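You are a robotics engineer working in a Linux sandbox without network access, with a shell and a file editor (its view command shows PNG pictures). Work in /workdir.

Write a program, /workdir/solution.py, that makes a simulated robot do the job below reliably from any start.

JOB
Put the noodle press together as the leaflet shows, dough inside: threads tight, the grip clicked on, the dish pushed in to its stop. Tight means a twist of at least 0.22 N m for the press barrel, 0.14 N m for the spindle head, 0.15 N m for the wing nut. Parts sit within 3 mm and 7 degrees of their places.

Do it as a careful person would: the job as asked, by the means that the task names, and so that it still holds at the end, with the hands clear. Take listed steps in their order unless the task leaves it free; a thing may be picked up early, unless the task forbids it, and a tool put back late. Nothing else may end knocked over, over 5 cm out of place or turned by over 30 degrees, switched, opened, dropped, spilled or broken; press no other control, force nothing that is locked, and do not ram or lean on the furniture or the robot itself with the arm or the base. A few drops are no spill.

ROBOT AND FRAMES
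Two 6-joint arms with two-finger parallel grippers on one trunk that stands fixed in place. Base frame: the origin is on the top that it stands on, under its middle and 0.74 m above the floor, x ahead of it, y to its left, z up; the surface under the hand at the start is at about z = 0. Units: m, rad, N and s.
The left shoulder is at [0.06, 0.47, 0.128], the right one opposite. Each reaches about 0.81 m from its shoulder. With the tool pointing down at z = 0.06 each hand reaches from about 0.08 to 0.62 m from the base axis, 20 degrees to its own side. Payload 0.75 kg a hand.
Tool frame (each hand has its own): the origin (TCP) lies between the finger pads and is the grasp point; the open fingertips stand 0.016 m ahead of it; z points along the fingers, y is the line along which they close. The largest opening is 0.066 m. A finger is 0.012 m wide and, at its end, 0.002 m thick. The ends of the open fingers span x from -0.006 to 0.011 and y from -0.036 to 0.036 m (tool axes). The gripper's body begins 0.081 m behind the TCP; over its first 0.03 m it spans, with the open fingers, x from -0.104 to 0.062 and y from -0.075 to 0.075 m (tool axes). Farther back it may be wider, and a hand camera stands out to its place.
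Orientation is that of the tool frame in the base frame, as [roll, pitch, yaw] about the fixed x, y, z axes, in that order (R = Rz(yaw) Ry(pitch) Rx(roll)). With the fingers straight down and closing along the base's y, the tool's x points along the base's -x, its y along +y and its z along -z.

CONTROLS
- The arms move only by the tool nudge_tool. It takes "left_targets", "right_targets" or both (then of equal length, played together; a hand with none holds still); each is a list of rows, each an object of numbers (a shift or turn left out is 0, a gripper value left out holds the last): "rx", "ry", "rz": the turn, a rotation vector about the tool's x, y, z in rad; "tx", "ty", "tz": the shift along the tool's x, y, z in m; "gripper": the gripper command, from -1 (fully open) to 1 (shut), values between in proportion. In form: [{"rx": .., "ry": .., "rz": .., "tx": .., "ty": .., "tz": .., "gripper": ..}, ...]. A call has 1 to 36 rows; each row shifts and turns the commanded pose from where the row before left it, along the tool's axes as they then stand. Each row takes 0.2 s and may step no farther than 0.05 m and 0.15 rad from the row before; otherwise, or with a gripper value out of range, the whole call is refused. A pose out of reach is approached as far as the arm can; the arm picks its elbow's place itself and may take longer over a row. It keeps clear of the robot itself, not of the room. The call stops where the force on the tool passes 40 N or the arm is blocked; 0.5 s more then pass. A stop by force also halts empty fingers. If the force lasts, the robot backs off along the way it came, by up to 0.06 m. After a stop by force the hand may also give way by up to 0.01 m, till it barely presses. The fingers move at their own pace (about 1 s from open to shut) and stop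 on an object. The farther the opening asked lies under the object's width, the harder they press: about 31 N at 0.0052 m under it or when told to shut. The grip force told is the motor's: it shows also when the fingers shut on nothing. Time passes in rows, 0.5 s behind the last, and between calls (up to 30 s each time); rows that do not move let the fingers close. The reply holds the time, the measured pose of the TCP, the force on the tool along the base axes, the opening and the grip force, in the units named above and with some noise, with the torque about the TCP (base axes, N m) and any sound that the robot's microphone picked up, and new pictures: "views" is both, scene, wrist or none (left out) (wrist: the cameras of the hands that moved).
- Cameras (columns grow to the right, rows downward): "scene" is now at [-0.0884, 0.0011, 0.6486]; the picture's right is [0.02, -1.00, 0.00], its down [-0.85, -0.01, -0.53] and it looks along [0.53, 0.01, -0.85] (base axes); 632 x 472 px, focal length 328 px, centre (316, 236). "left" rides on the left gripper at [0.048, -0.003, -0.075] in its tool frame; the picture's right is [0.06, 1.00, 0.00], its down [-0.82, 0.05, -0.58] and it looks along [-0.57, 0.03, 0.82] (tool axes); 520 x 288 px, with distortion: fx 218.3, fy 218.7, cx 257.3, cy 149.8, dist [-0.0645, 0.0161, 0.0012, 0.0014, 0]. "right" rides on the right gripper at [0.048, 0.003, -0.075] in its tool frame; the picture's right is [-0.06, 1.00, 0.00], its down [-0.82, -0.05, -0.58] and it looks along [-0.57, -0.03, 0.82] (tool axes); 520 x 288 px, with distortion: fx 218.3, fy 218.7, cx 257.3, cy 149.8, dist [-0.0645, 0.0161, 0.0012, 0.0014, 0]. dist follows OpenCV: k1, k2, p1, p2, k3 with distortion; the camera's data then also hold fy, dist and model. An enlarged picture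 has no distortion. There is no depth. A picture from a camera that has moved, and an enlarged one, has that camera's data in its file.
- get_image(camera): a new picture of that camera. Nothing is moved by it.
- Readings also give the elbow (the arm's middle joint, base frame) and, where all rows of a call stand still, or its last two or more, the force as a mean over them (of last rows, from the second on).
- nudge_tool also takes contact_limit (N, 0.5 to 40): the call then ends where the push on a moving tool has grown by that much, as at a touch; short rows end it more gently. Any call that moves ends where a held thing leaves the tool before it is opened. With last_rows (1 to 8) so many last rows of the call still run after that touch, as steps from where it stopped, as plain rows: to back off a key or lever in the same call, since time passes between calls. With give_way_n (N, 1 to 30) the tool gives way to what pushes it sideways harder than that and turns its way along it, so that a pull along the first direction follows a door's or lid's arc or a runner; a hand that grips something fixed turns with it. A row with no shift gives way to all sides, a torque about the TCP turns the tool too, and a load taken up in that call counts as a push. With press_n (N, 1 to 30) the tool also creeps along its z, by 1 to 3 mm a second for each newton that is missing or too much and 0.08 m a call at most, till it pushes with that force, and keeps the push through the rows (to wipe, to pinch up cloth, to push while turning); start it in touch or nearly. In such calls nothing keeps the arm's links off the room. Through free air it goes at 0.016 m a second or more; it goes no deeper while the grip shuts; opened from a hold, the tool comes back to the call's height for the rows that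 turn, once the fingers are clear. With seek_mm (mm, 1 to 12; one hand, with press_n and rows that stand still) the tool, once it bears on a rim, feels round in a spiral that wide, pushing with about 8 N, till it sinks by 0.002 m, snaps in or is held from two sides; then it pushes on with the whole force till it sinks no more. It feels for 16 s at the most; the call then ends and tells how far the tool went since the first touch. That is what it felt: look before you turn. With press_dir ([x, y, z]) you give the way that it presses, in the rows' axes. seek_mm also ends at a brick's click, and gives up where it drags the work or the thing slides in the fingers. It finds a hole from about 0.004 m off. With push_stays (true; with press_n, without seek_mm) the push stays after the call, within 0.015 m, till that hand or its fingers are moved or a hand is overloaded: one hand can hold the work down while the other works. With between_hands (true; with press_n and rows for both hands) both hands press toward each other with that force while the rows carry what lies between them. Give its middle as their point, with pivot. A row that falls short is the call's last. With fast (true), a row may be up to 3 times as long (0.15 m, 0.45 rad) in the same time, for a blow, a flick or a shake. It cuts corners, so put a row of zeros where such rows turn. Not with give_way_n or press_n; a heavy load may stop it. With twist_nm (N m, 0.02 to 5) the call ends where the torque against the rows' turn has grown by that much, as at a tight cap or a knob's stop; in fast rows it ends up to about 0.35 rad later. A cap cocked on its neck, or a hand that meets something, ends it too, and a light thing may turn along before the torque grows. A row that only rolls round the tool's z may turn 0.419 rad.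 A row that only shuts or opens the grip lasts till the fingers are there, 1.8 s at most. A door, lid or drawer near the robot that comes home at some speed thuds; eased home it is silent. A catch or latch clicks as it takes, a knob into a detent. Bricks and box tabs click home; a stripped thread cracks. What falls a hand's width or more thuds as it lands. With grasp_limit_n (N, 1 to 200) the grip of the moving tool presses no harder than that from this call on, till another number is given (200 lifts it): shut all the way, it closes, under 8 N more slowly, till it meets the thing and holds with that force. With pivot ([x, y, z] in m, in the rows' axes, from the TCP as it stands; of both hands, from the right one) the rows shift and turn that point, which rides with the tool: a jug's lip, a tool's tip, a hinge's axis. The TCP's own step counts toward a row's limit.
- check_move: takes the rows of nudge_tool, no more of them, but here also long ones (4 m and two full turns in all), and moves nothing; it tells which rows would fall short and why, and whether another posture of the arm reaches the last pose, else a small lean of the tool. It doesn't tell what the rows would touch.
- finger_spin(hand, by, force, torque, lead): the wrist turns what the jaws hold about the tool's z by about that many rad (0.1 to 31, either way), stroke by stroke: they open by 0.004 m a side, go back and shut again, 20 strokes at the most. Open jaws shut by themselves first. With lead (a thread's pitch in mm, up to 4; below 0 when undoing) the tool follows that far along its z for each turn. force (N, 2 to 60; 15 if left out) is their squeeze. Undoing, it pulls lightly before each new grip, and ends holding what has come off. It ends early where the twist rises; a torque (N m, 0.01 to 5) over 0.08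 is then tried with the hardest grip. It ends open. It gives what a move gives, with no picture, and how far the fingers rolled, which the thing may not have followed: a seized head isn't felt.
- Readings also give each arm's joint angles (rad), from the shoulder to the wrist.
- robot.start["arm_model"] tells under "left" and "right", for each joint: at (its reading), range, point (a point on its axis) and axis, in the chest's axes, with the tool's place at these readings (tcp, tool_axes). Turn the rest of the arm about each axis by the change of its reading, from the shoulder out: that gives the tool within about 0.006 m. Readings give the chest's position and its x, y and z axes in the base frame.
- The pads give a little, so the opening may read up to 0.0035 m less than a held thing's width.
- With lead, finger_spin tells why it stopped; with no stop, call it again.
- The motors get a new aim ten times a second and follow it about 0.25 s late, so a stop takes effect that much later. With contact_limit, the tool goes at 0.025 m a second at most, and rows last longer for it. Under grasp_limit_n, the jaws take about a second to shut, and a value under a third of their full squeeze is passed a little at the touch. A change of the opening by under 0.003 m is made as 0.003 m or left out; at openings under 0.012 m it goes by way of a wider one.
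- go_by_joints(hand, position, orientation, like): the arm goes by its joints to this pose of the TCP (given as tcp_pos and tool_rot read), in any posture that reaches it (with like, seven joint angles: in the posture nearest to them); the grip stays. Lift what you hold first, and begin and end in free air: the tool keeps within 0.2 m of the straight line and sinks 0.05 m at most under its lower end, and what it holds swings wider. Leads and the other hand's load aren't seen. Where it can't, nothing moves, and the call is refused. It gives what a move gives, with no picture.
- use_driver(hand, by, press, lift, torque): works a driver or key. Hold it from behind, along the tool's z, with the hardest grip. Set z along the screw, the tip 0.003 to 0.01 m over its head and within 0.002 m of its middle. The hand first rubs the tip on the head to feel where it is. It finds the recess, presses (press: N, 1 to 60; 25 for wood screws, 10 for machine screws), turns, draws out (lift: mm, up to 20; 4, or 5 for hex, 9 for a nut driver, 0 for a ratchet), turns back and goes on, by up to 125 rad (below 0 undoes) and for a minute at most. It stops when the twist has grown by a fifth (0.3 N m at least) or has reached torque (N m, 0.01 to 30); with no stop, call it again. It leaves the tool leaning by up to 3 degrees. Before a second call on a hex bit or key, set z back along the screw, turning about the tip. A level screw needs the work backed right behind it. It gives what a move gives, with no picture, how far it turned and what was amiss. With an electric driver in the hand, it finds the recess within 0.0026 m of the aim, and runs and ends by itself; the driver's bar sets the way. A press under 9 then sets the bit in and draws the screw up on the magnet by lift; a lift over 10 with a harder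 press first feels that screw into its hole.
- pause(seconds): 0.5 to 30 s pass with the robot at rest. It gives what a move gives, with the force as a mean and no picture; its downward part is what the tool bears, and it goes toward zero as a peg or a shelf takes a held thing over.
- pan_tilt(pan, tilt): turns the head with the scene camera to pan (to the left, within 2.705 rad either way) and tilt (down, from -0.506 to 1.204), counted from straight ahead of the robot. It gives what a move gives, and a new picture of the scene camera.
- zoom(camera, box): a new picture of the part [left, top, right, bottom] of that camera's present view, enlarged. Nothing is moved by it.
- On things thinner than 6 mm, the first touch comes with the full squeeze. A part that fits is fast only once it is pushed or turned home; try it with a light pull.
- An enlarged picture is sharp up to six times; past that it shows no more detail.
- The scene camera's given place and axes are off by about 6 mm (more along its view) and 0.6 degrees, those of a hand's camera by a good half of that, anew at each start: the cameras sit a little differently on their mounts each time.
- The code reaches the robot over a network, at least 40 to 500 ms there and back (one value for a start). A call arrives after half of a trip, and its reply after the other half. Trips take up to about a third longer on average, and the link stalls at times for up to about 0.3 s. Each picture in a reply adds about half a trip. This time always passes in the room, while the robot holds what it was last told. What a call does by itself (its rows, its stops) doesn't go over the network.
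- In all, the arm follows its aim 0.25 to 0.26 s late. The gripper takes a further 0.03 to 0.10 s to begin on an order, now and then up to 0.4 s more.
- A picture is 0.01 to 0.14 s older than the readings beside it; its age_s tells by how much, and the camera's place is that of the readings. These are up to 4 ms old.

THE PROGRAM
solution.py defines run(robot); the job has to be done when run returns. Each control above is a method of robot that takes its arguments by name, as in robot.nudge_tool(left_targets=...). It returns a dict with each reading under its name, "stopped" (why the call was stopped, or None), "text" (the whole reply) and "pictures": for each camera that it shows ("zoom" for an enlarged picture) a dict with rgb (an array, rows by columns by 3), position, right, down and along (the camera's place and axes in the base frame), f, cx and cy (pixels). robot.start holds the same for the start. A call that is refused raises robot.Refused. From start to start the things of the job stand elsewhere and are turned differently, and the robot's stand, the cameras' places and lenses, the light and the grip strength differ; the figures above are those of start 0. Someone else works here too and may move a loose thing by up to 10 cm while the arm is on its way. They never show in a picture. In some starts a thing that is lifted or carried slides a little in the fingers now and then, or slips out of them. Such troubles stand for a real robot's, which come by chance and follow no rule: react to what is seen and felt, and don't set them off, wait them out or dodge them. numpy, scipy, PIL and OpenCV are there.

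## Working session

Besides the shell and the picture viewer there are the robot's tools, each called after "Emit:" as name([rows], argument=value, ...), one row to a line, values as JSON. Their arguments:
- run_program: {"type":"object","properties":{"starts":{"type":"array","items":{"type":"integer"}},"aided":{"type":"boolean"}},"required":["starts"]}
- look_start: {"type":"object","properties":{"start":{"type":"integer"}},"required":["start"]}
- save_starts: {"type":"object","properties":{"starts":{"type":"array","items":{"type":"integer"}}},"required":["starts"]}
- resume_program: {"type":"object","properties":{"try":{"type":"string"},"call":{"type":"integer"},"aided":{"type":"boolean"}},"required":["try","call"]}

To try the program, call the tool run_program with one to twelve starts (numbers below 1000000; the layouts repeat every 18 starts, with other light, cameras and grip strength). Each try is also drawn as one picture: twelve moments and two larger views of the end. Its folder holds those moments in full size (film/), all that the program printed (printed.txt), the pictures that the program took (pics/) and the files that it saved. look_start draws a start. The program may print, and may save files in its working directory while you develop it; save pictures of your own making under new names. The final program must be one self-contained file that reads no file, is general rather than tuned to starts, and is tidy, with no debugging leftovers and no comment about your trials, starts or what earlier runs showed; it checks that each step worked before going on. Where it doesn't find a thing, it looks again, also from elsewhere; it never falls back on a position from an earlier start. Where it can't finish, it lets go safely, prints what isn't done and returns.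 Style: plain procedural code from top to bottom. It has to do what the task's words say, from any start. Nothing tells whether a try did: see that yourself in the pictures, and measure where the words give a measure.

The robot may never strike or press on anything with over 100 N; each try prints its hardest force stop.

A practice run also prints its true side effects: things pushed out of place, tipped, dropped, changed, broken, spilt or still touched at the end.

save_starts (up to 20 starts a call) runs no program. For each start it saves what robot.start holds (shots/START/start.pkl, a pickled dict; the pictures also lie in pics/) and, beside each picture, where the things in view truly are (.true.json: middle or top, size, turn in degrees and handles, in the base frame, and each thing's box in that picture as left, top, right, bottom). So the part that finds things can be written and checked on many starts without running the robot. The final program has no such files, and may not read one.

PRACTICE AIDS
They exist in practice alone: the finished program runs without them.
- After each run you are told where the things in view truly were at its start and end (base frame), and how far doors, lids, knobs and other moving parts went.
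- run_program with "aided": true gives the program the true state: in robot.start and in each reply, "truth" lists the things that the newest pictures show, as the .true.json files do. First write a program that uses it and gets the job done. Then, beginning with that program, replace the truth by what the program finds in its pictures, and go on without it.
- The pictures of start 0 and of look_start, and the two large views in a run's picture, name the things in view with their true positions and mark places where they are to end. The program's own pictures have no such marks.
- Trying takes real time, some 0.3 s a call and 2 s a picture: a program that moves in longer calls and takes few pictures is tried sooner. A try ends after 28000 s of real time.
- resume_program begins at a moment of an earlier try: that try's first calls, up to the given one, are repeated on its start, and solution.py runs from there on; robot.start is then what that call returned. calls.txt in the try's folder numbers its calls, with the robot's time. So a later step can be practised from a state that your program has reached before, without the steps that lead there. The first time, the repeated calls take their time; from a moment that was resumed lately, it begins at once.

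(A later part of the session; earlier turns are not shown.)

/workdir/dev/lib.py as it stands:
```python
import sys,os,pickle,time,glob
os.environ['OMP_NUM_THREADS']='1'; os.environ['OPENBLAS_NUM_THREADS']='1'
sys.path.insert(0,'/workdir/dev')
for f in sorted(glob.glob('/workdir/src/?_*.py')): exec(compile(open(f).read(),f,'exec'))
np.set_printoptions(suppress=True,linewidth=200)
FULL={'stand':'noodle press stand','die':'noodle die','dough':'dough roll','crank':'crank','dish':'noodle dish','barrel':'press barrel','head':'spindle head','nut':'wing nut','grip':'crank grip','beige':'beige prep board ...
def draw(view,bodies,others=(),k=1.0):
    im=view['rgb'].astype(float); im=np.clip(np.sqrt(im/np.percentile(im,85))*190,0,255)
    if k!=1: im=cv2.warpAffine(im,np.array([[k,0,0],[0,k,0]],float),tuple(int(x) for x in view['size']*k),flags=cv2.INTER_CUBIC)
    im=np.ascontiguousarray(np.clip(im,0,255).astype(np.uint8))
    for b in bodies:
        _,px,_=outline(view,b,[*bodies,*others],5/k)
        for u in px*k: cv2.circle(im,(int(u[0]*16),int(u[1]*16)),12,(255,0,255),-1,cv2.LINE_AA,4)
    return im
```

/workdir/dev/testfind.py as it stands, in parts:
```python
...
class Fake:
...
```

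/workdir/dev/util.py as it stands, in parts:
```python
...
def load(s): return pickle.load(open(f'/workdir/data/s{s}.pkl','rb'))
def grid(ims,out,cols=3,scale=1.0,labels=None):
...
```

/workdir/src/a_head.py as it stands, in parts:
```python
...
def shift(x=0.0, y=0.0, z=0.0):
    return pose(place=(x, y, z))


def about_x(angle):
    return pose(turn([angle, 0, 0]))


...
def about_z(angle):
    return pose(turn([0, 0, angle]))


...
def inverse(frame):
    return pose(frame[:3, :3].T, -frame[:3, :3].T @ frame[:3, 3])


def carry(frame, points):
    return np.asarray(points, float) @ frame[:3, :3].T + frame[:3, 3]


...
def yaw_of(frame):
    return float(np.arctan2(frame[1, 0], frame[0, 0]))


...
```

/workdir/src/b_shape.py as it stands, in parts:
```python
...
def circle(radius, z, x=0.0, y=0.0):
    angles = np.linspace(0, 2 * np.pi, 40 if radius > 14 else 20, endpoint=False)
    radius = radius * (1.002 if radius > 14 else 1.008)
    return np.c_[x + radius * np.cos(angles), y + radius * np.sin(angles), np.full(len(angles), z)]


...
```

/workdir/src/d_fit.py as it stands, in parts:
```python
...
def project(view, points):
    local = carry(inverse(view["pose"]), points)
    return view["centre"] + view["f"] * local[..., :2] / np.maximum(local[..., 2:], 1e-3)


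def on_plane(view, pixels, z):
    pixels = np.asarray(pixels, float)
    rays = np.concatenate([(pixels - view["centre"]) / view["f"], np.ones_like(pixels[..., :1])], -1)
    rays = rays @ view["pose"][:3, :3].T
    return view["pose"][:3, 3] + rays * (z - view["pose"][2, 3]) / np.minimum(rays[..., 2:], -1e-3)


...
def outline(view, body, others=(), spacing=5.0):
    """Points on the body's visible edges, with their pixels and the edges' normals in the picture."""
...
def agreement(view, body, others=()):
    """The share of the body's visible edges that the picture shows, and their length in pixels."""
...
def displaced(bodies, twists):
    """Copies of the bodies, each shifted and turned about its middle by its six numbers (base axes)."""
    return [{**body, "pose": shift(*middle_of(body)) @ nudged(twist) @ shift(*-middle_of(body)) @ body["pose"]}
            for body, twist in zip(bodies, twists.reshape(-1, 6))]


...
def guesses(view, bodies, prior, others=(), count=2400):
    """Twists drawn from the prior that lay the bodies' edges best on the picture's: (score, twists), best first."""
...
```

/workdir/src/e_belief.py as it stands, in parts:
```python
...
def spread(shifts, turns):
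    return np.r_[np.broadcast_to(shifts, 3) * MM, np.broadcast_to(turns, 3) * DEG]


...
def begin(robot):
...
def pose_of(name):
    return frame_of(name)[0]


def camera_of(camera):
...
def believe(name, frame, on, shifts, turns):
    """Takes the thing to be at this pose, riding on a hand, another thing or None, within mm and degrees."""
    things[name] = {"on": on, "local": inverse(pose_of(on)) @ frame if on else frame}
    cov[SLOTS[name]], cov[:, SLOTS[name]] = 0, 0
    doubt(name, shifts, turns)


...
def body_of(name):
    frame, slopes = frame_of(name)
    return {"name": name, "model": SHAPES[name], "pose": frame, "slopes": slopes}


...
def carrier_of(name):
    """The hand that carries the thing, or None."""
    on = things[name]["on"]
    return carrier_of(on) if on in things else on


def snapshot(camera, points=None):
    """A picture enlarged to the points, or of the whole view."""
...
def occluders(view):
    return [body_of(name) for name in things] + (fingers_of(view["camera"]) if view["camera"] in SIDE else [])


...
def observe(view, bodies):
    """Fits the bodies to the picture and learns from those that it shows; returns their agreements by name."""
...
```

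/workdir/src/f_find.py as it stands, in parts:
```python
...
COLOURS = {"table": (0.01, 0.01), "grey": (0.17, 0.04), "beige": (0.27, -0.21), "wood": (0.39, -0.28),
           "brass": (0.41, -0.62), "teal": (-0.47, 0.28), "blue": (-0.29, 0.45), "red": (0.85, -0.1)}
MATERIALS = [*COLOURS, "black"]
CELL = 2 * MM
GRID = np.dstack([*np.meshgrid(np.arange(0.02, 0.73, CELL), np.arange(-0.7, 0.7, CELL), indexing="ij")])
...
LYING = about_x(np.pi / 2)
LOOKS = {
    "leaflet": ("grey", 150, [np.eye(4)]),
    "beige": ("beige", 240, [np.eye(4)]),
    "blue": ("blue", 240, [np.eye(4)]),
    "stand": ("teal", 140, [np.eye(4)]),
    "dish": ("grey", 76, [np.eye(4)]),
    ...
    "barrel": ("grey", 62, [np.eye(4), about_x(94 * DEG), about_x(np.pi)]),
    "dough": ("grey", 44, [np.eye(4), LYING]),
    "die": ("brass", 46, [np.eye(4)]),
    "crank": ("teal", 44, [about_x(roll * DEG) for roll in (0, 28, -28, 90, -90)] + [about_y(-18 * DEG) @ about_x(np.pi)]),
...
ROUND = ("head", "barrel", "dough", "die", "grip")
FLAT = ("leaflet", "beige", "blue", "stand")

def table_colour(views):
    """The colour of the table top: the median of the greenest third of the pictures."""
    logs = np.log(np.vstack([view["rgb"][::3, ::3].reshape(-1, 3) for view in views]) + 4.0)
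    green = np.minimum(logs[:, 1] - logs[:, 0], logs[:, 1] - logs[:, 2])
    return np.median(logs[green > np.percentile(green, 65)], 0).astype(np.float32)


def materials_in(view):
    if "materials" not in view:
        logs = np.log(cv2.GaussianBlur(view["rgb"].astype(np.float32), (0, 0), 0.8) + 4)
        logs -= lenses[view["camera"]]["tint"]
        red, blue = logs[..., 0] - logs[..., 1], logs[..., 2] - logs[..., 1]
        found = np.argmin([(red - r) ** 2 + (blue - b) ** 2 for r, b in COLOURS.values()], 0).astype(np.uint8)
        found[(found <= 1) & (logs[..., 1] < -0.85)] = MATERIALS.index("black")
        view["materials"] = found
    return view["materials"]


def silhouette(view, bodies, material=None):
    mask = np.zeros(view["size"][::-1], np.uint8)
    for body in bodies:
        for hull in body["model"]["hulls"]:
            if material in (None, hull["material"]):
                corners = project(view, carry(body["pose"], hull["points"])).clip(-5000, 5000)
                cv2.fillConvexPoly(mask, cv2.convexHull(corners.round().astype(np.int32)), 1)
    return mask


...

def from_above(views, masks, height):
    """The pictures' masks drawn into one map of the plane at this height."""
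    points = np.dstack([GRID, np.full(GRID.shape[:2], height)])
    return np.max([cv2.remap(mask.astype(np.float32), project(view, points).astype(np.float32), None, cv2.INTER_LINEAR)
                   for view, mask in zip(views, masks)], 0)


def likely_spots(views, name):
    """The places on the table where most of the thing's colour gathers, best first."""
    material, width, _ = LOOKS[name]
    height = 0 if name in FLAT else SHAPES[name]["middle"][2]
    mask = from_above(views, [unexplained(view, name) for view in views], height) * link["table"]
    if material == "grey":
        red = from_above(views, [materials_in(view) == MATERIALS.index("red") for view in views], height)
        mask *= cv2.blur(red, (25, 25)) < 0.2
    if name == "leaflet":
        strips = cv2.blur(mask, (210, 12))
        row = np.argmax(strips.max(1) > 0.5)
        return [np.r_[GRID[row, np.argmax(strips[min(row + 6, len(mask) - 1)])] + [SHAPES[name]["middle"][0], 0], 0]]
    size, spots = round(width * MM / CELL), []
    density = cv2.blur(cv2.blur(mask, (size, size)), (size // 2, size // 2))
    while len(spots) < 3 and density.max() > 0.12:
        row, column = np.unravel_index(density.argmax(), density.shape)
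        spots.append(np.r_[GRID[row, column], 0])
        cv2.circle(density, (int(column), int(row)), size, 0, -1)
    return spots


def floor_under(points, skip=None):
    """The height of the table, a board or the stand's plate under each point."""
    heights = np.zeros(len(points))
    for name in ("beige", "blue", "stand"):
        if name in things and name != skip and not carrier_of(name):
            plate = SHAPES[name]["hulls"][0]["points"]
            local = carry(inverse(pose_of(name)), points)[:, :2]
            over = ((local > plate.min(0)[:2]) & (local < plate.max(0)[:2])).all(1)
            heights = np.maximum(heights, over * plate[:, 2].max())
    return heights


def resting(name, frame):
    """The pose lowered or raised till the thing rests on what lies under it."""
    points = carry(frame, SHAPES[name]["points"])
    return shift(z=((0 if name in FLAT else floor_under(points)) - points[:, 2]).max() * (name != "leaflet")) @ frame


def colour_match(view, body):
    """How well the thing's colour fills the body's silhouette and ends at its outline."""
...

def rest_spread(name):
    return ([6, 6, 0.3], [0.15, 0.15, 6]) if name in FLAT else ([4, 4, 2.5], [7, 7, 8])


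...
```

View /tmp/a.png

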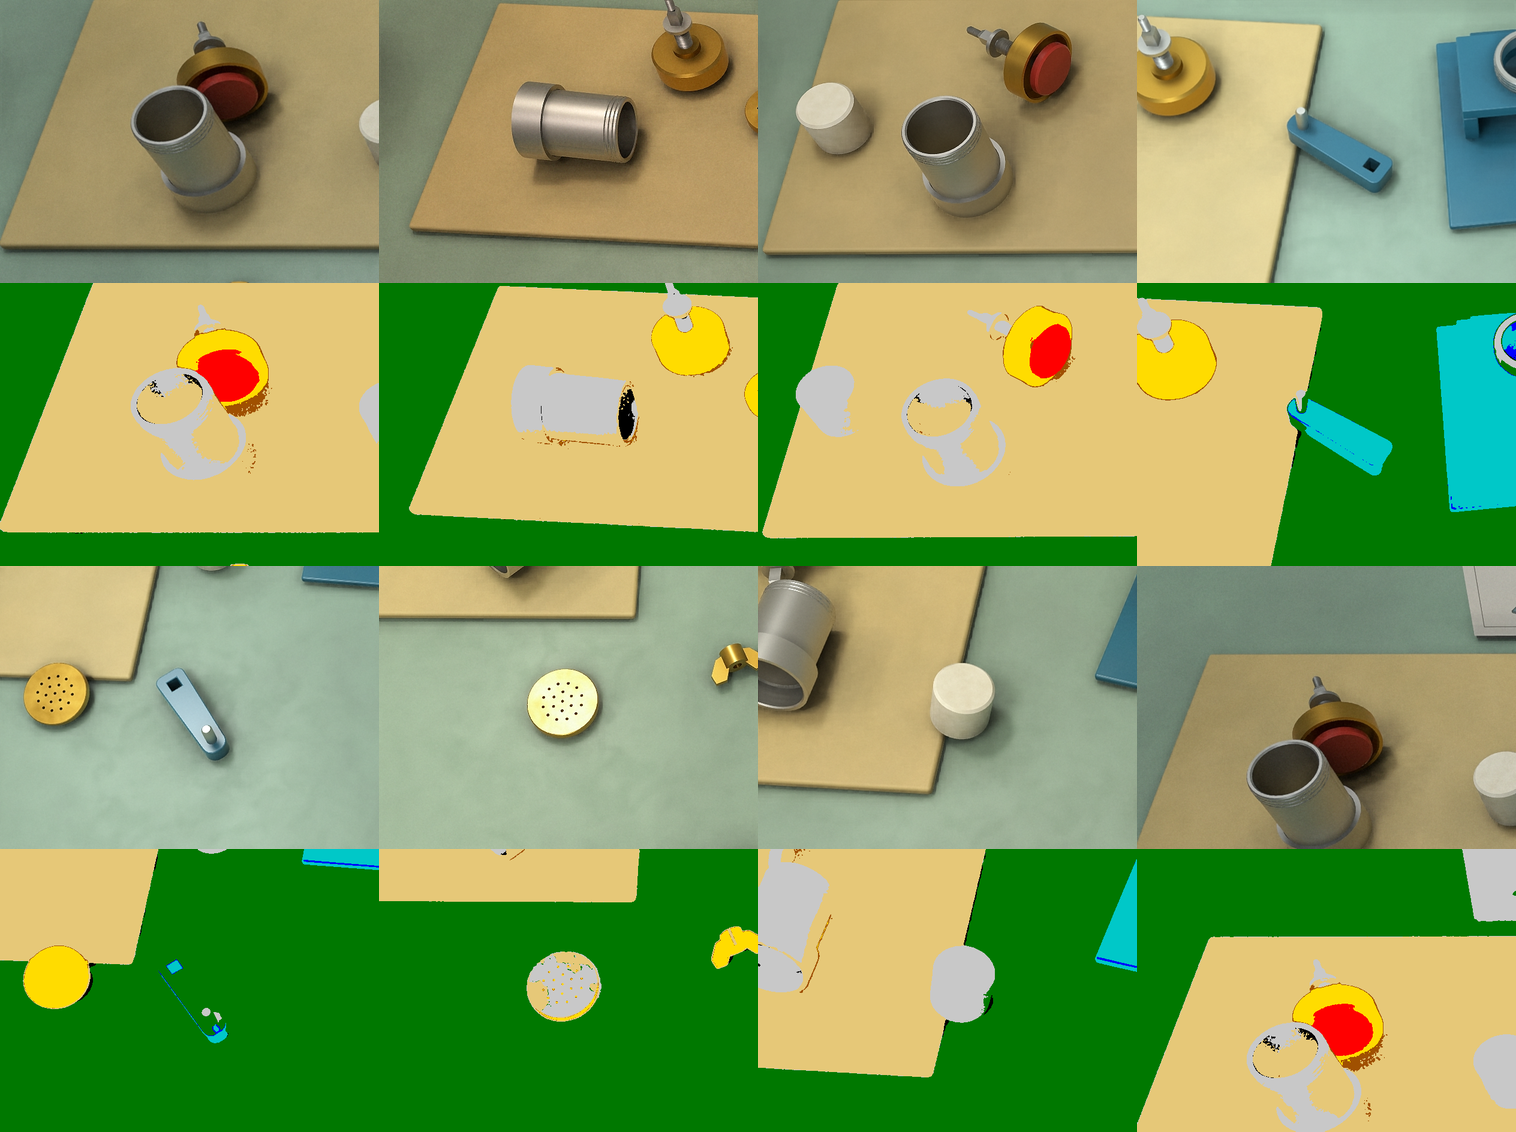

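```bash
cd /workdir; python3 - <<'E'
s=open('src/f_find.py').read()
s=s.replace('MATERIALS = [*COLOURS, "black"]','MATERIALS = [*COLOURS, "black", "odd"]')
s=s.replace('''        found = np.argmin([(red - r) ** 2 + (blue - b) ** 2 for r, b in COLOURS.values()], 0).astype(np.uint8)
        found[(found <= 1) & (logs[..., 1] < -0.85)] = MATERIALS.index("black")
''','''        distances = np.array([np.hypot(red - r, blue - b) for r, b in COLOURS.values()])
        found, off, light = distances.argmin(0).astype(np.uint8), distances.min(0), logs[..., 1]
        found[(found <= 1) & (light < -0.85)] = MATERIALS.index("black")
        found[(found == MATERIALS.index("table")) & (off > 0.08) | (found == MATERIALS.index("blue")) & (off > 0.12)
              | (found == MATERIALS.index("beige")) & ((off > 0.07) | (np.abs(light - 0.2) > 0.25))] = MATERIALS.index("odd")
''')
a=s.index('def silhouette'); b=s.index('def from_above')
s=s[:a]+'''def silhouette(view, bodies):
    """Where the bodies lie in the picture; the boards themselves count as background."""
    mask = np.zeros(view["size"][::-1], np.uint8)
    for body in bodies:
        for hull in body["model"]["hulls"]:
            if hull["material"] not in ("beige", "blue") or len(bodies) == 1:
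                corners = project(view, carry(body["pose"], hull["points"])).clip(-5000, 5000)
                cv2.fillConvexPoly(mask, cv2.convexHull(corners.round().astype(np.int32)), 1)
    return mask


def likeness(view, name):
    """1 where the picture has the thing's colour and 0.5 on other foreground, unless a known thing is there."""
    view["pose"] = camera_of(view["camera"])[0]
    worth = [1 if material == LOOKS[name][0] else 0 if material in ("table", "beige", "blue", "black") or name in FLAT
             else 0.5 for material in MATERIALS]
    known = silhouette(view, [body_of(other) for other in things if other != name] * 2)
    return np.float32(worth)[materials_in(view)] * (cv2.dilate(known, np.ones((7, 7))) == 0)


'''+s[b:]
a=s.index('def likely_spots'); b=s.index('def rest_spread')
s=s[:a]+'''def likely_spots(views, name):
    """The places on the table that look most like the thing, best first."""
    height = 0 if name in FLAT else 15 * MM
    mask = from_above(views, [likeness(view, name) for view in views], height) * link["table"]
    if name == "leaflet":
        strips = cv2.blur(mask, (210, 12))
        row = np.argmax(strips.max(1) > 0.5)
        return [np.r_[GRID[row, np.argmax(strips[min(row + 6, len(mask) - 1)])] + [SHAPES[name]["middle"][0], 0], 0]]
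    size, spots = round(LOOKS[name][1] * MM / CELL), []
    density = cv2.blur(cv2.blur(mask, (size, size)), (size // 2, size // 2))
    while len(spots) < 4 and density.max() > 0.1:
        row, column = np.unravel_index(density.argmax(), density.shape)
        spots.append(np.r_[GRID[row, column], height])
        cv2.circle(density, (int(column), int(row)), size, 0, -1)
    return spots


def floor_under(points):
    """The height of the table, a board, its bars or the stand's plate under each point."""
    heights = np.zeros(len(points))
    for name, count in (("beige", 1), ("blue", 3), ("stand", 1)):
        if name in things and not carrier_of(name):
            local = carry(inverse(pose_of(name)), points)[:, :2]
            for hull in SHAPES[name]["hulls"][:count]:
                low, high = hull["points"].min(0), hull["points"].max(0)
                heights = np.maximum(heights, ((local > low[:2]) & (local < high[:2])).all(1) * high[2])
    return heights


def resting(name, frame):
    """The pose lowered or raised till the thing rests on what lies under it."""
    if name in FLAT:
        return shift(*frame[:2, 3]) @ about_z(yaw_of(frame))
    points = carry(frame, SHAPES[name]["points"])
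    return shift(z=(floor_under(points) - points[:, 2]).max()) @ frame


def colour_match(view, body):
    """How well the thing's colour fills the body's silhouette and ends at its outline."""
    like, inside = likeness(view, body["name"]), silhouette(view, [body])
    around = cv2.dilate(inside, np.ones((25, 25))) > inside
    return like[inside > 0].sum() / max(inside.sum(), 1) - like[around].sum() / max(around.sum(), 1)


'''+'''def rest_spread(name, frame):
    """How closely a resting pose is known (mm, degrees): loosely where the thing may lean on an edge."""
    if name in FLAT:
        return [6, 6, 0.3], [0.15, 0.15, 6]
    points = carry(frame, SHAPES[name]["points"])
    points = np.vstack([points.mean(0) + (points - points.mean(0)) * share for share in (0.4, 0.7, 1.1)])
    return ([4, 4, 3], [7, 7, 8]) if np.ptp(floor_under(points)) > MM else ([4, 4, 0.7], [1.5, 1.5, 8])


def best_rest(view, name, spot):
    """The resting pose near the spot that suits the picture best, and its merit."""
    shape, others = SHAPES[name], [body for body in occluders(view) if body["name"] not in (name, "beige", "blue")]
    core = np.average([hull["middle"] for hull in shape["hulls"]], 0, [hull["radius"] ** 3 for hull in shape["hulls"]])
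    wander = np.diag(spread([np.clip(shape["radius"] / MM / 5, 5, 14)] * 2 + [0.1], 0.1) ** 2)
    found = []
    for rest in LOOKS[name][2]:
        headings = np.arange(0, 180 if name in ("beige", "dish") else 360, 5 if name in FLAT else 10)
        if name == "leaflet":
            headings = np.arange(-21, 22, 3)
        if name in ROUND and abs(rest[2, 2]) > 0.99:
            headings = [0]
        for heading in headings:
            frame = resting(name, shift(*spot) @ about_z(heading * DEG) @ rest @ shift(*-core))
            if name != "leaflet":
                now = carry(frame, core)
                frame = resting(name, shift(*on_plane(view, project(view, spot), now[2]) - now) @ frame)
            body = {"name": name, "model": shape, "pose": frame}
            score, twist = guesses(view, [body], wander, count=320)[0]
            found.append((score, displaced([body], twist)[0]))
    results = []
    for _, body in sorted(found, key=lambda item: -item[0])[:6]:
        body["pose"] = resting(name, body["pose"])
        prior = np.diag(spread(*rest_spread(name, body["pose"])) ** 2)
        body = displaced([body], fit(view, [body], prior, np.zeros(6), others, (10, 8, 5, 3))[0])[0]
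        results.append((agreement(view, body, others)[0] + 0.5 * colour_match(view, body), body["pose"]))
    return max(results, key=lambda result: result[0])


def find(views, name):
    """Searches the views for the thing, enlarges the likely spots and takes the best fit into the belief."""
    things.pop(name, None)
    results = []
    for spot in likely_spots(views, name):
        reach = SHAPES[name]["radius"] + 20 * MM
        view = snapshot(views[0]["camera"], spot + reach * np.vstack([np.eye(3), -np.eye(3)]))
        results.append((*best_rest(view, name, spot), view))
        if results[-1][0] > 1.0:
            break
    merit, frame, view = max(results, key=lambda result: result[0], default=(0, None, None))
    if merit < 0.8:
        return False
    believe(name, resting(name, frame) if name in FLAT else frame, None, *rest_spread(name, frame))
    return name in observe(view, [body_of(name)])


def survey():
    """Pictures of the two halves of the table; the first ones also tell where the table and the napkin are."""
    views = [snapshot("scene", [[0.1, 0.02 * -side, 0], [0.7, 0.02 * -side, 0], [0.3, 0.62 * side, 0]]) for side in (1, -1)]
    if "table" not in link:
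        lenses["scene"]["tint"] = table_colour(views)
        top, red = [np.uint8(from_above(views, [materials_in(view) == MATERIALS.index(material) for view in views],
                                        15 * MM) > 0.5) for material in ("table", "red")]
        top = cv2.fillConvexPoly(0 * top, cv2.convexHull(cv2.findNonZero(cv2.erode(top, np.ones((9, 9))))), 1)
        _, patches, sizes, _ = cv2.connectedComponentsWithStats(cv2.dilate(red, np.ones((13, 13))))
        cloth = (patches > 0) & (sizes[patches, cv2.CC_STAT_AREA] > 2000)
        link["table"] = top * ~cloth * (np.linalg.norm(GRID, axis=2) > 0.08)
    return views
'''
s=s.replace('"dough": ("grey", 44, [np.eye(4), LYING]),','"dough": ("grey", 44, [np.eye(4), about_x(16 * DEG), LYING]),').replace('"die": ("brass", 46, [np.eye(4)]),','"die": ("brass", 46, [np.eye(4), about_x(14 * DEG)]),')
open('src/f_find.py','w').write(s)
E
cd dev; python3 testfind.py 0 1 2 3 4 5 6 7 8 > /tmp/o1 & python3 testfind.py 9 10 11 12 13 14 15 16 17 >/tmp/o2; wait; cat /tmp/o1 /tmp/o2
```

```text
0 16s 17 leaflet:1.27  | beige:1.07 2/0 | blue:1.18 4/0 | stand:1.22 2/0 | dish:1.27 3/0 | head:1.07 1/0 | dough:1.21 1/2 | barrel:0.93,0.52,0.32,0.52 1/1 | die:1.29 1/0 | crank:1.25 3/0 | grip:1.21 3/0 | nut:1.24 3/1
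1 14s 16 leaflet:1.36  | beige:0.86,0.10 8/0 | blue:1.13 9/0 | stand:1.17 8/0 | dish:1.28 8/0 | head:1.09 9/0 | dough:0.45,1.31 7/0 | barrel:1.13 8/0 | die:1.30 9/0 | crank:1.29 8/0 | grip:1.20 8/0 | nut:1.19 9/0
2 14s 15 leaflet:1.02  | beige:1.10 8/0 | blue:1.32 4/0 | stand:1.25 6/0 | dish:1.35 4/0 | head:1.12 7/0 | dough:0.60,1.34 7/1 | barrel:1.07 9/0 | die:1.32 7/1 | crank:1.02 6/1 | grip:1.24 5/0 | nut:1.30 5/1
3 20s 19 leaflet:1.15  | beige:1.12 8/0 | blue:1.04 2/0 | stand:1.08 5/0 | dish:1.35 2/0 | head:1.00 8/1 | dough:1.21 7/0 | barrel:0.88,0.52,0.36,0.39 7/1 | die:1.32 8/1 | crank:0.43,0.26,1.09 4/0 | grip:1.23 4/1 | nut:1.24 3/1
4 24s 26 leaflet:0.18 FAIL  | beige:1.13 11/0 | blue:1.05 6/0 | stand:1.02 8/0 | dish:0.63,0.63,0.73,0.59 FAIL  | head:1.01 11/0 | dough:0.52,0.79,0.58,0.42 FAIL  | barrel:0.51,0.61,0.51,0.59 FAIL  | die:1.23 10/0 | crank:0.81,0.83,0.69,0.65 352/88YAW | grip:1.17 6/0 | nut:1.23 7/2
5 15s 15 leaflet:1.29  | beige:1.03 15/0 | blue:1.09 13/0 | stand:1.13 14/0 | dish:1.33 12/0 | head:1.09 14/1 | dough:0.60,1.18 14/0 | barrel:1.09 14/1 | die:1.32 16/0 | crank:1.32 14/1 | grip:1.24 13/1 | nut:1.27 14/1
6 20s 20 leaflet:1.35  | beige:0.99 2/0 | blue:1.18 3/0 | stand:1.18 3/0 | dish:1.26 5/0 | head:0.87,0.49,0.44,0.29 3/0 | dough:1.25 2/1 | barrel:0.86,0.49,0.25,0.41 3/0 | die:1.34 3/0 | crank:1.05 4/0 | grip:1.11 3/0 | nut:1.24 3/0
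7 15s 15 leaflet:1.36  | beige:1.20 17/0 | blue:1.22 9/0 | stand:1.08 13/0 | dish:1.33 10/0 | head:1.10 17/0 | dough:0.68,1.29 13/1 | barrel:1.15 18/1 | die:1.32 15/0 | crank:1.31 7/0 | grip:1.25 11/1 | nut:1.29 10/1
8 19s 16 leaflet:1.13  | beige:1.15 7/0 | blue:1.17 2/0 | stand:1.09 5/0 | dish:1.31 3/0 | head:0.51,1.04 7/1 | dough:0.54,1.23 7/0 | barrel:1.10 7/1 | die:1.12 13/8 | crank:1.28 2/0 | grip:1.20 3/1 | nut:1.31 3/0
9 16s 18 leaflet:1.37  | beige:0.94,0.18 11/0 | blue:1.20 13/0 | stand:1.17 11/0 | dish:1.34 12/0 | head:1.12 10/0 | dough:1.14 10/0 | barrel:0.96,0.50,0.46,0.38 11/0 | die:1.35 11/0 | crank:1.32 11/0 | grip:1.19 12/0 | nut:1.24 11/1
10 16s 17 leaflet:1.37  | beige:1.01 17/0 | blue:1.12 17/0 | stand:1.19 17/0 | dish:1.31 16/0 | head:1.03 18/0 | dough:1.22 17/1 | barrel:0.91,0.51,0.26,0.34 17/1 | die:1.35 17/0 | crank:1.05 12/163YAW | grip:1.24 16/0 | nut:1.30 17/0
11 14s 15 leaflet:1.35  | beige:1.14 3/0 | blue:1.05 7/0 | stand:1.10 6/0 | dish:1.31 7/0 | head:1.01 5/0 | dough:0.65,1.35 5/0 | barrel:1.04 5/0 | die:1.34 4/0 | crank:1.23 8/1 | grip:1.22 7/0 | nut:1.21 7/1
12 16s 18 leaflet:1.20  | beige:1.24 12/0 | blue:1.14 7/0 | stand:1.22 7/0 | dish:1.33 7/0 | head:1.11 8/0 | dough:0.63,1.25 8/1 | barrel:0.99,0.56,0.34,0.27 9/1 | die:1.33 9/1 | crank:1.36 7/1 | grip:1.20 8/0 | nut:1.23 7/1
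13 29s 31 leaflet:1.24  | beige:0.74,0.16,0.35,0.20 FAIL  | blue:0.84,0.10,0.24 11/0 | stand:0.89,0.27,0.68,0.26 15/0 | dish:1.30 10/1 | head:0.82,0.53,0.25,0.32 30/1 | dough:0.97,0.43,0.62,0.25 25/90 | barrel:0.66,0.40,0.35,0.47 FAIL  | die:1.33 13/1 | crank:1.19 16/179YAW | grip:1.19 12/0 | nut:1.24 11/1
14 16s 17 leaflet:1.20  | beige:1.05 6/0 | blue:0.99,0.17,0.21 8/0 | stand:1.09 8/0 | dish:1.32 8/0 | head:1.10 7/0 | dough:0.51,1.17 6/3 | barrel:1.11 7/1 | die:1.09 6/0 | crank:1.33 7/0 | grip:1.28 7/1 | nut:1.27 7/0
15 19s 18 leaflet:1.37  | beige:1.07 8/0 | blue:1.21 10/0 | stand:1.17 9/0 | dish:1.33 9/0 | head:1.00,0.52,0.35,0.51 9/0 | dough:0.57,1.37 9/0 | barrel:1.06 9/0 | die:1.33 9/0 | crank:1.13 9/0 | grip:1.22 10/0 | nut:1.28 11/0
16 16s 15 leaflet:1.18  | beige:0.99 9/0 | blue:1.08 10/0 | stand:1.13 9/0 | dish:1.32 11/0 | head:1.10 9/0 | dough:0.51,1.34 7/1 | barrel:1.10 7/1 | die:1.29 9/1 | crank:1.32 9/0 | grip:1.32 8/0 | nut:1.27 10/1
17 17s 15 leaflet:1.07  | beige:1.02 8/0 | blue:0.97 5/0 | stand:1.12 6/0 | dish:1.32 6/0 | head:1.07 6/0 | dough:0.49,1.30 5/1 | barrel:1.10 6/0 | die:1.30 6/0 | crank:1.27 5/1 | grip:1.23 6/1 | nut:1.28 5/1
```

```bash
cd /workdir; python3 - <<'E'
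s=open('src/f_find.py').read()
a=s.index('def table_colour'); b=s.index('def silhouette')
s=s[:a]+'''def logs_of(view):
    logs = np.log(cv2.GaussianBlur(view["rgb"].astype(np.float32), (0, 0), 0.8) + 4)
    return np.dstack([logs[..., 0] - logs[..., 1], logs[..., 2] - logs[..., 1], logs[..., 1]])


def palette_of(views):
    """The materials' colours and brightness in this light; the table is the greenest third of the pictures."""
    logs = np.vstack([logs_of(view)[::3, ::3].reshape(-1, 3) for view in views])
    green = -logs[:, :2].max(1)
    palette = np.c_[list(COLOURS.values()), np.zeros(len(COLOURS))] + np.median(logs[green > np.percentile(green, 65)], 0)
    nearest = np.linalg.norm(logs[:, None, :2] - palette[:, :2], axis=2).argmin(1)
    for board in map(MATERIALS.index, ("beige", "blue")):
        if (nearest == board).sum() > 200:
            palette[board] = np.median(logs[nearest == board], 0)
    return palette.astype(np.float32)


def materials_in(view):
    if "materials" not in view:
        logs, palette = logs_of(view), lenses[view["camera"]]["palette"]
        distances = np.array([np.hypot(logs[..., 0] - red, logs[..., 1] - blue) for red, blue, _ in palette])
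        found, off = distances.argmin(0).astype(np.uint8), distances.min(0)
        light = logs[..., 2] - palette[found, 2]
        table, grey, beige, blue = (found == MATERIALS.index(name) for name in ("table", "grey", "beige", "blue"))
        found[table & (off > 0.08) | blue & (off > 0.12) | beige & ((off > 0.07) | (np.abs(light) > 0.25))] = MATERIALS.index("odd")
        found[(table | grey) & (light < -0.85)] = MATERIALS.index("black")
        view["materials"] = found
    return view["materials"]


'''+s[b:]
s=s.replace('lenses["scene"]["tint"] = table_colour(views)','lenses["scene"]["palette"] = palette_of(views)')
s=s.replace('''    found = []
    for rest in LOOKS[name][2]:
''','''    found = []
    for rest in LOOKS[name][2]:
        tried, odds = [], -0.12 * (rest[2, 2] < -0.9 or name == "dough" and rest[2, 2] < 0.5)
''').replace('''            found.append((score, displaced([body], twist)[0]))
''','''            tried.append((score + odds / 2, odds, displaced([body], twist)[0]))
        found += sorted(tried, key=lambda item: -item[0])[:4 if name in FLAT else 3]
''').replace('''    for _, body in sorted(found, key=lambda item: -item[0])[:6]:''','''    for _, odds, body in sorted(found, key=lambda item: -item[0])[:8]:''').replace('''+ 0.5 * colour_match(view, body), body["pose"]))''','''+ 0.5 * colour_match(view, body) + odds, body["pose"]))''')
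s=s.replace("        if results[-1][0] > 1.0:","        if results[-1][0] > 0.92:")
open('src/f_find.py','w').write(s)
E
cd dev; python3 testfind.py 4 10 13 | cut -c1-400;  cat > /tmp/l.py <<'E'
import sys; sys.argv=sys.argv[:1]
exec(open('/workdir/dev/testfind.py').read())
d=load(4); link.clear(); lenses.clear(); begin(Fake(d)); V=survey(); print(likely_spots(V,'leaflet'))
m=from_above(V,[likeness(v,'leaflet') for v in V],0)
grid([d['scene']['rgb'],np.dstack([m*255,link['table']*100,m*0])[::-1,::-1]],'/tmp/a.png',2)
E
python3 /tmp/l.py
```

```text
4 26s 26 leaflet:0.19 FAIL  | beige:1.13 11/0 | blue:1.05 6/0 | stand:1.02 8/0 | dish:0.63,0.61,0.68,0.40 FAIL  | head:1.01 11/0 | dough:0.43,0.53,0.51,0.40 FAIL  | barrel:0.54,0.61,0.51,0.59 FAIL  | die:1.24 10/0 | crank:0.86,0.87,0.70,0.59 352/88YAW | grip:1.17 6/0 | nut:1.23 7/2
10 19s 17 leaflet:1.37  | beige:1.02 17/0 | blue:1.12 16/0 | stand:1.20 17/0 | dish:1.31 16/0 | head:1.02 18/0 | dough:1.24 17/2 | barrel:0.91,0.49,0.25,0.18 17/1 | die:1.34 15/1 | crank:0.93 12/164YAW | grip:1.24 16/0 | nut:1.30 17/0
13 16s 14 leaflet:1.24  | beige:0.99 11/0 | blue:0.97 11/0 | stand:1.09 12/0 | dish:1.30 10/0 | head:1.01 13/0 | dough:1.17 12/1 | barrel:0.92 11/1 | die:1.33 11/1 | crank:1.25 10/0 | grip:1.20 11/0 | nut:1.23 11/0
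[array([ 0.3155, -0.7   ,  0.    ])]
```

View /tmp/a.png

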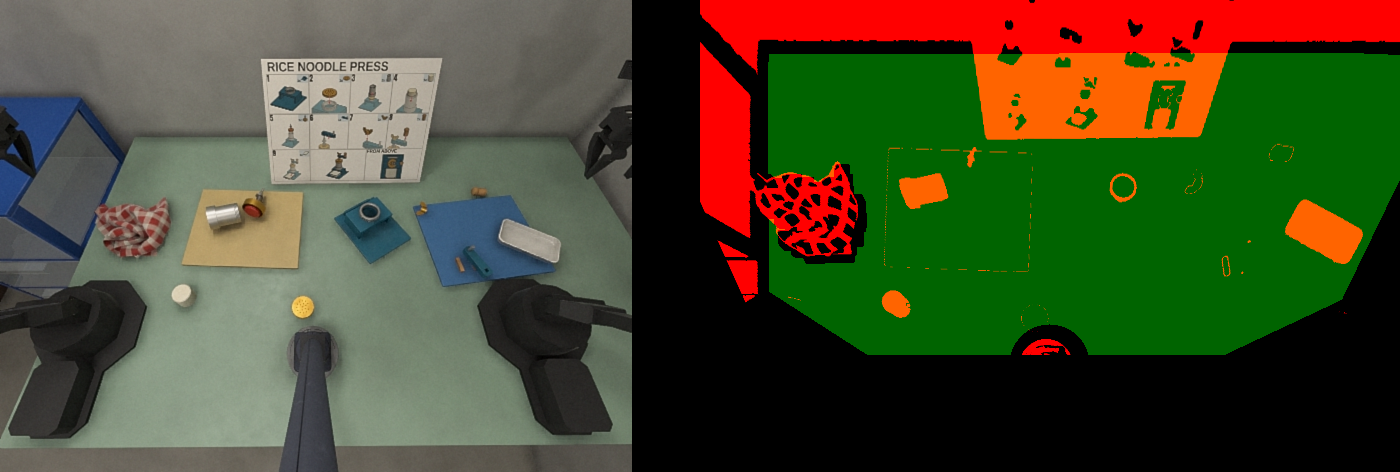

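```bash
cd /workdir && ls && ls src dev runs | head -100 && wc -l src/*.py
```

```text
data
dev
old
pics
runs
shots
solution.py
src
start0
dev:
P.json
__pycache__
armerr.py
armerr2.py
armerr3.py
base.py
bundle.py
colours.py
fingerfit.py
fingerfit2.py
init0.py
kin0.py
lib.py
look7.py
mont.py
params.py
quick.py
showfit.py
testfind.py
util.py

runs:
002_start0
003_start0
004_start0
004_start1
004_start2
004_start3
005_start0
005_start1
005_start10
005_start11
005_start2
005_start3
005_start4
005_start5
005_start6
005_start7
005_start8
005_start9
006_start12
006_start13
006_start14
006_start15
006_start16
006_start17
007_start0
007_start12
007_start14
007_start9
008_start0
009_start0
009_start27

src:
a_head.py
b_shape.py
c_arm.py
d_fit.py
e_belief.py
f_find.py
   83 src/a_head.py
  103 src/b_shape.py
   44 src/c_arm.py
  184 src/d_fit.py
  217 src/e_belief.py
  200 src/f_find.py
  831 total
```

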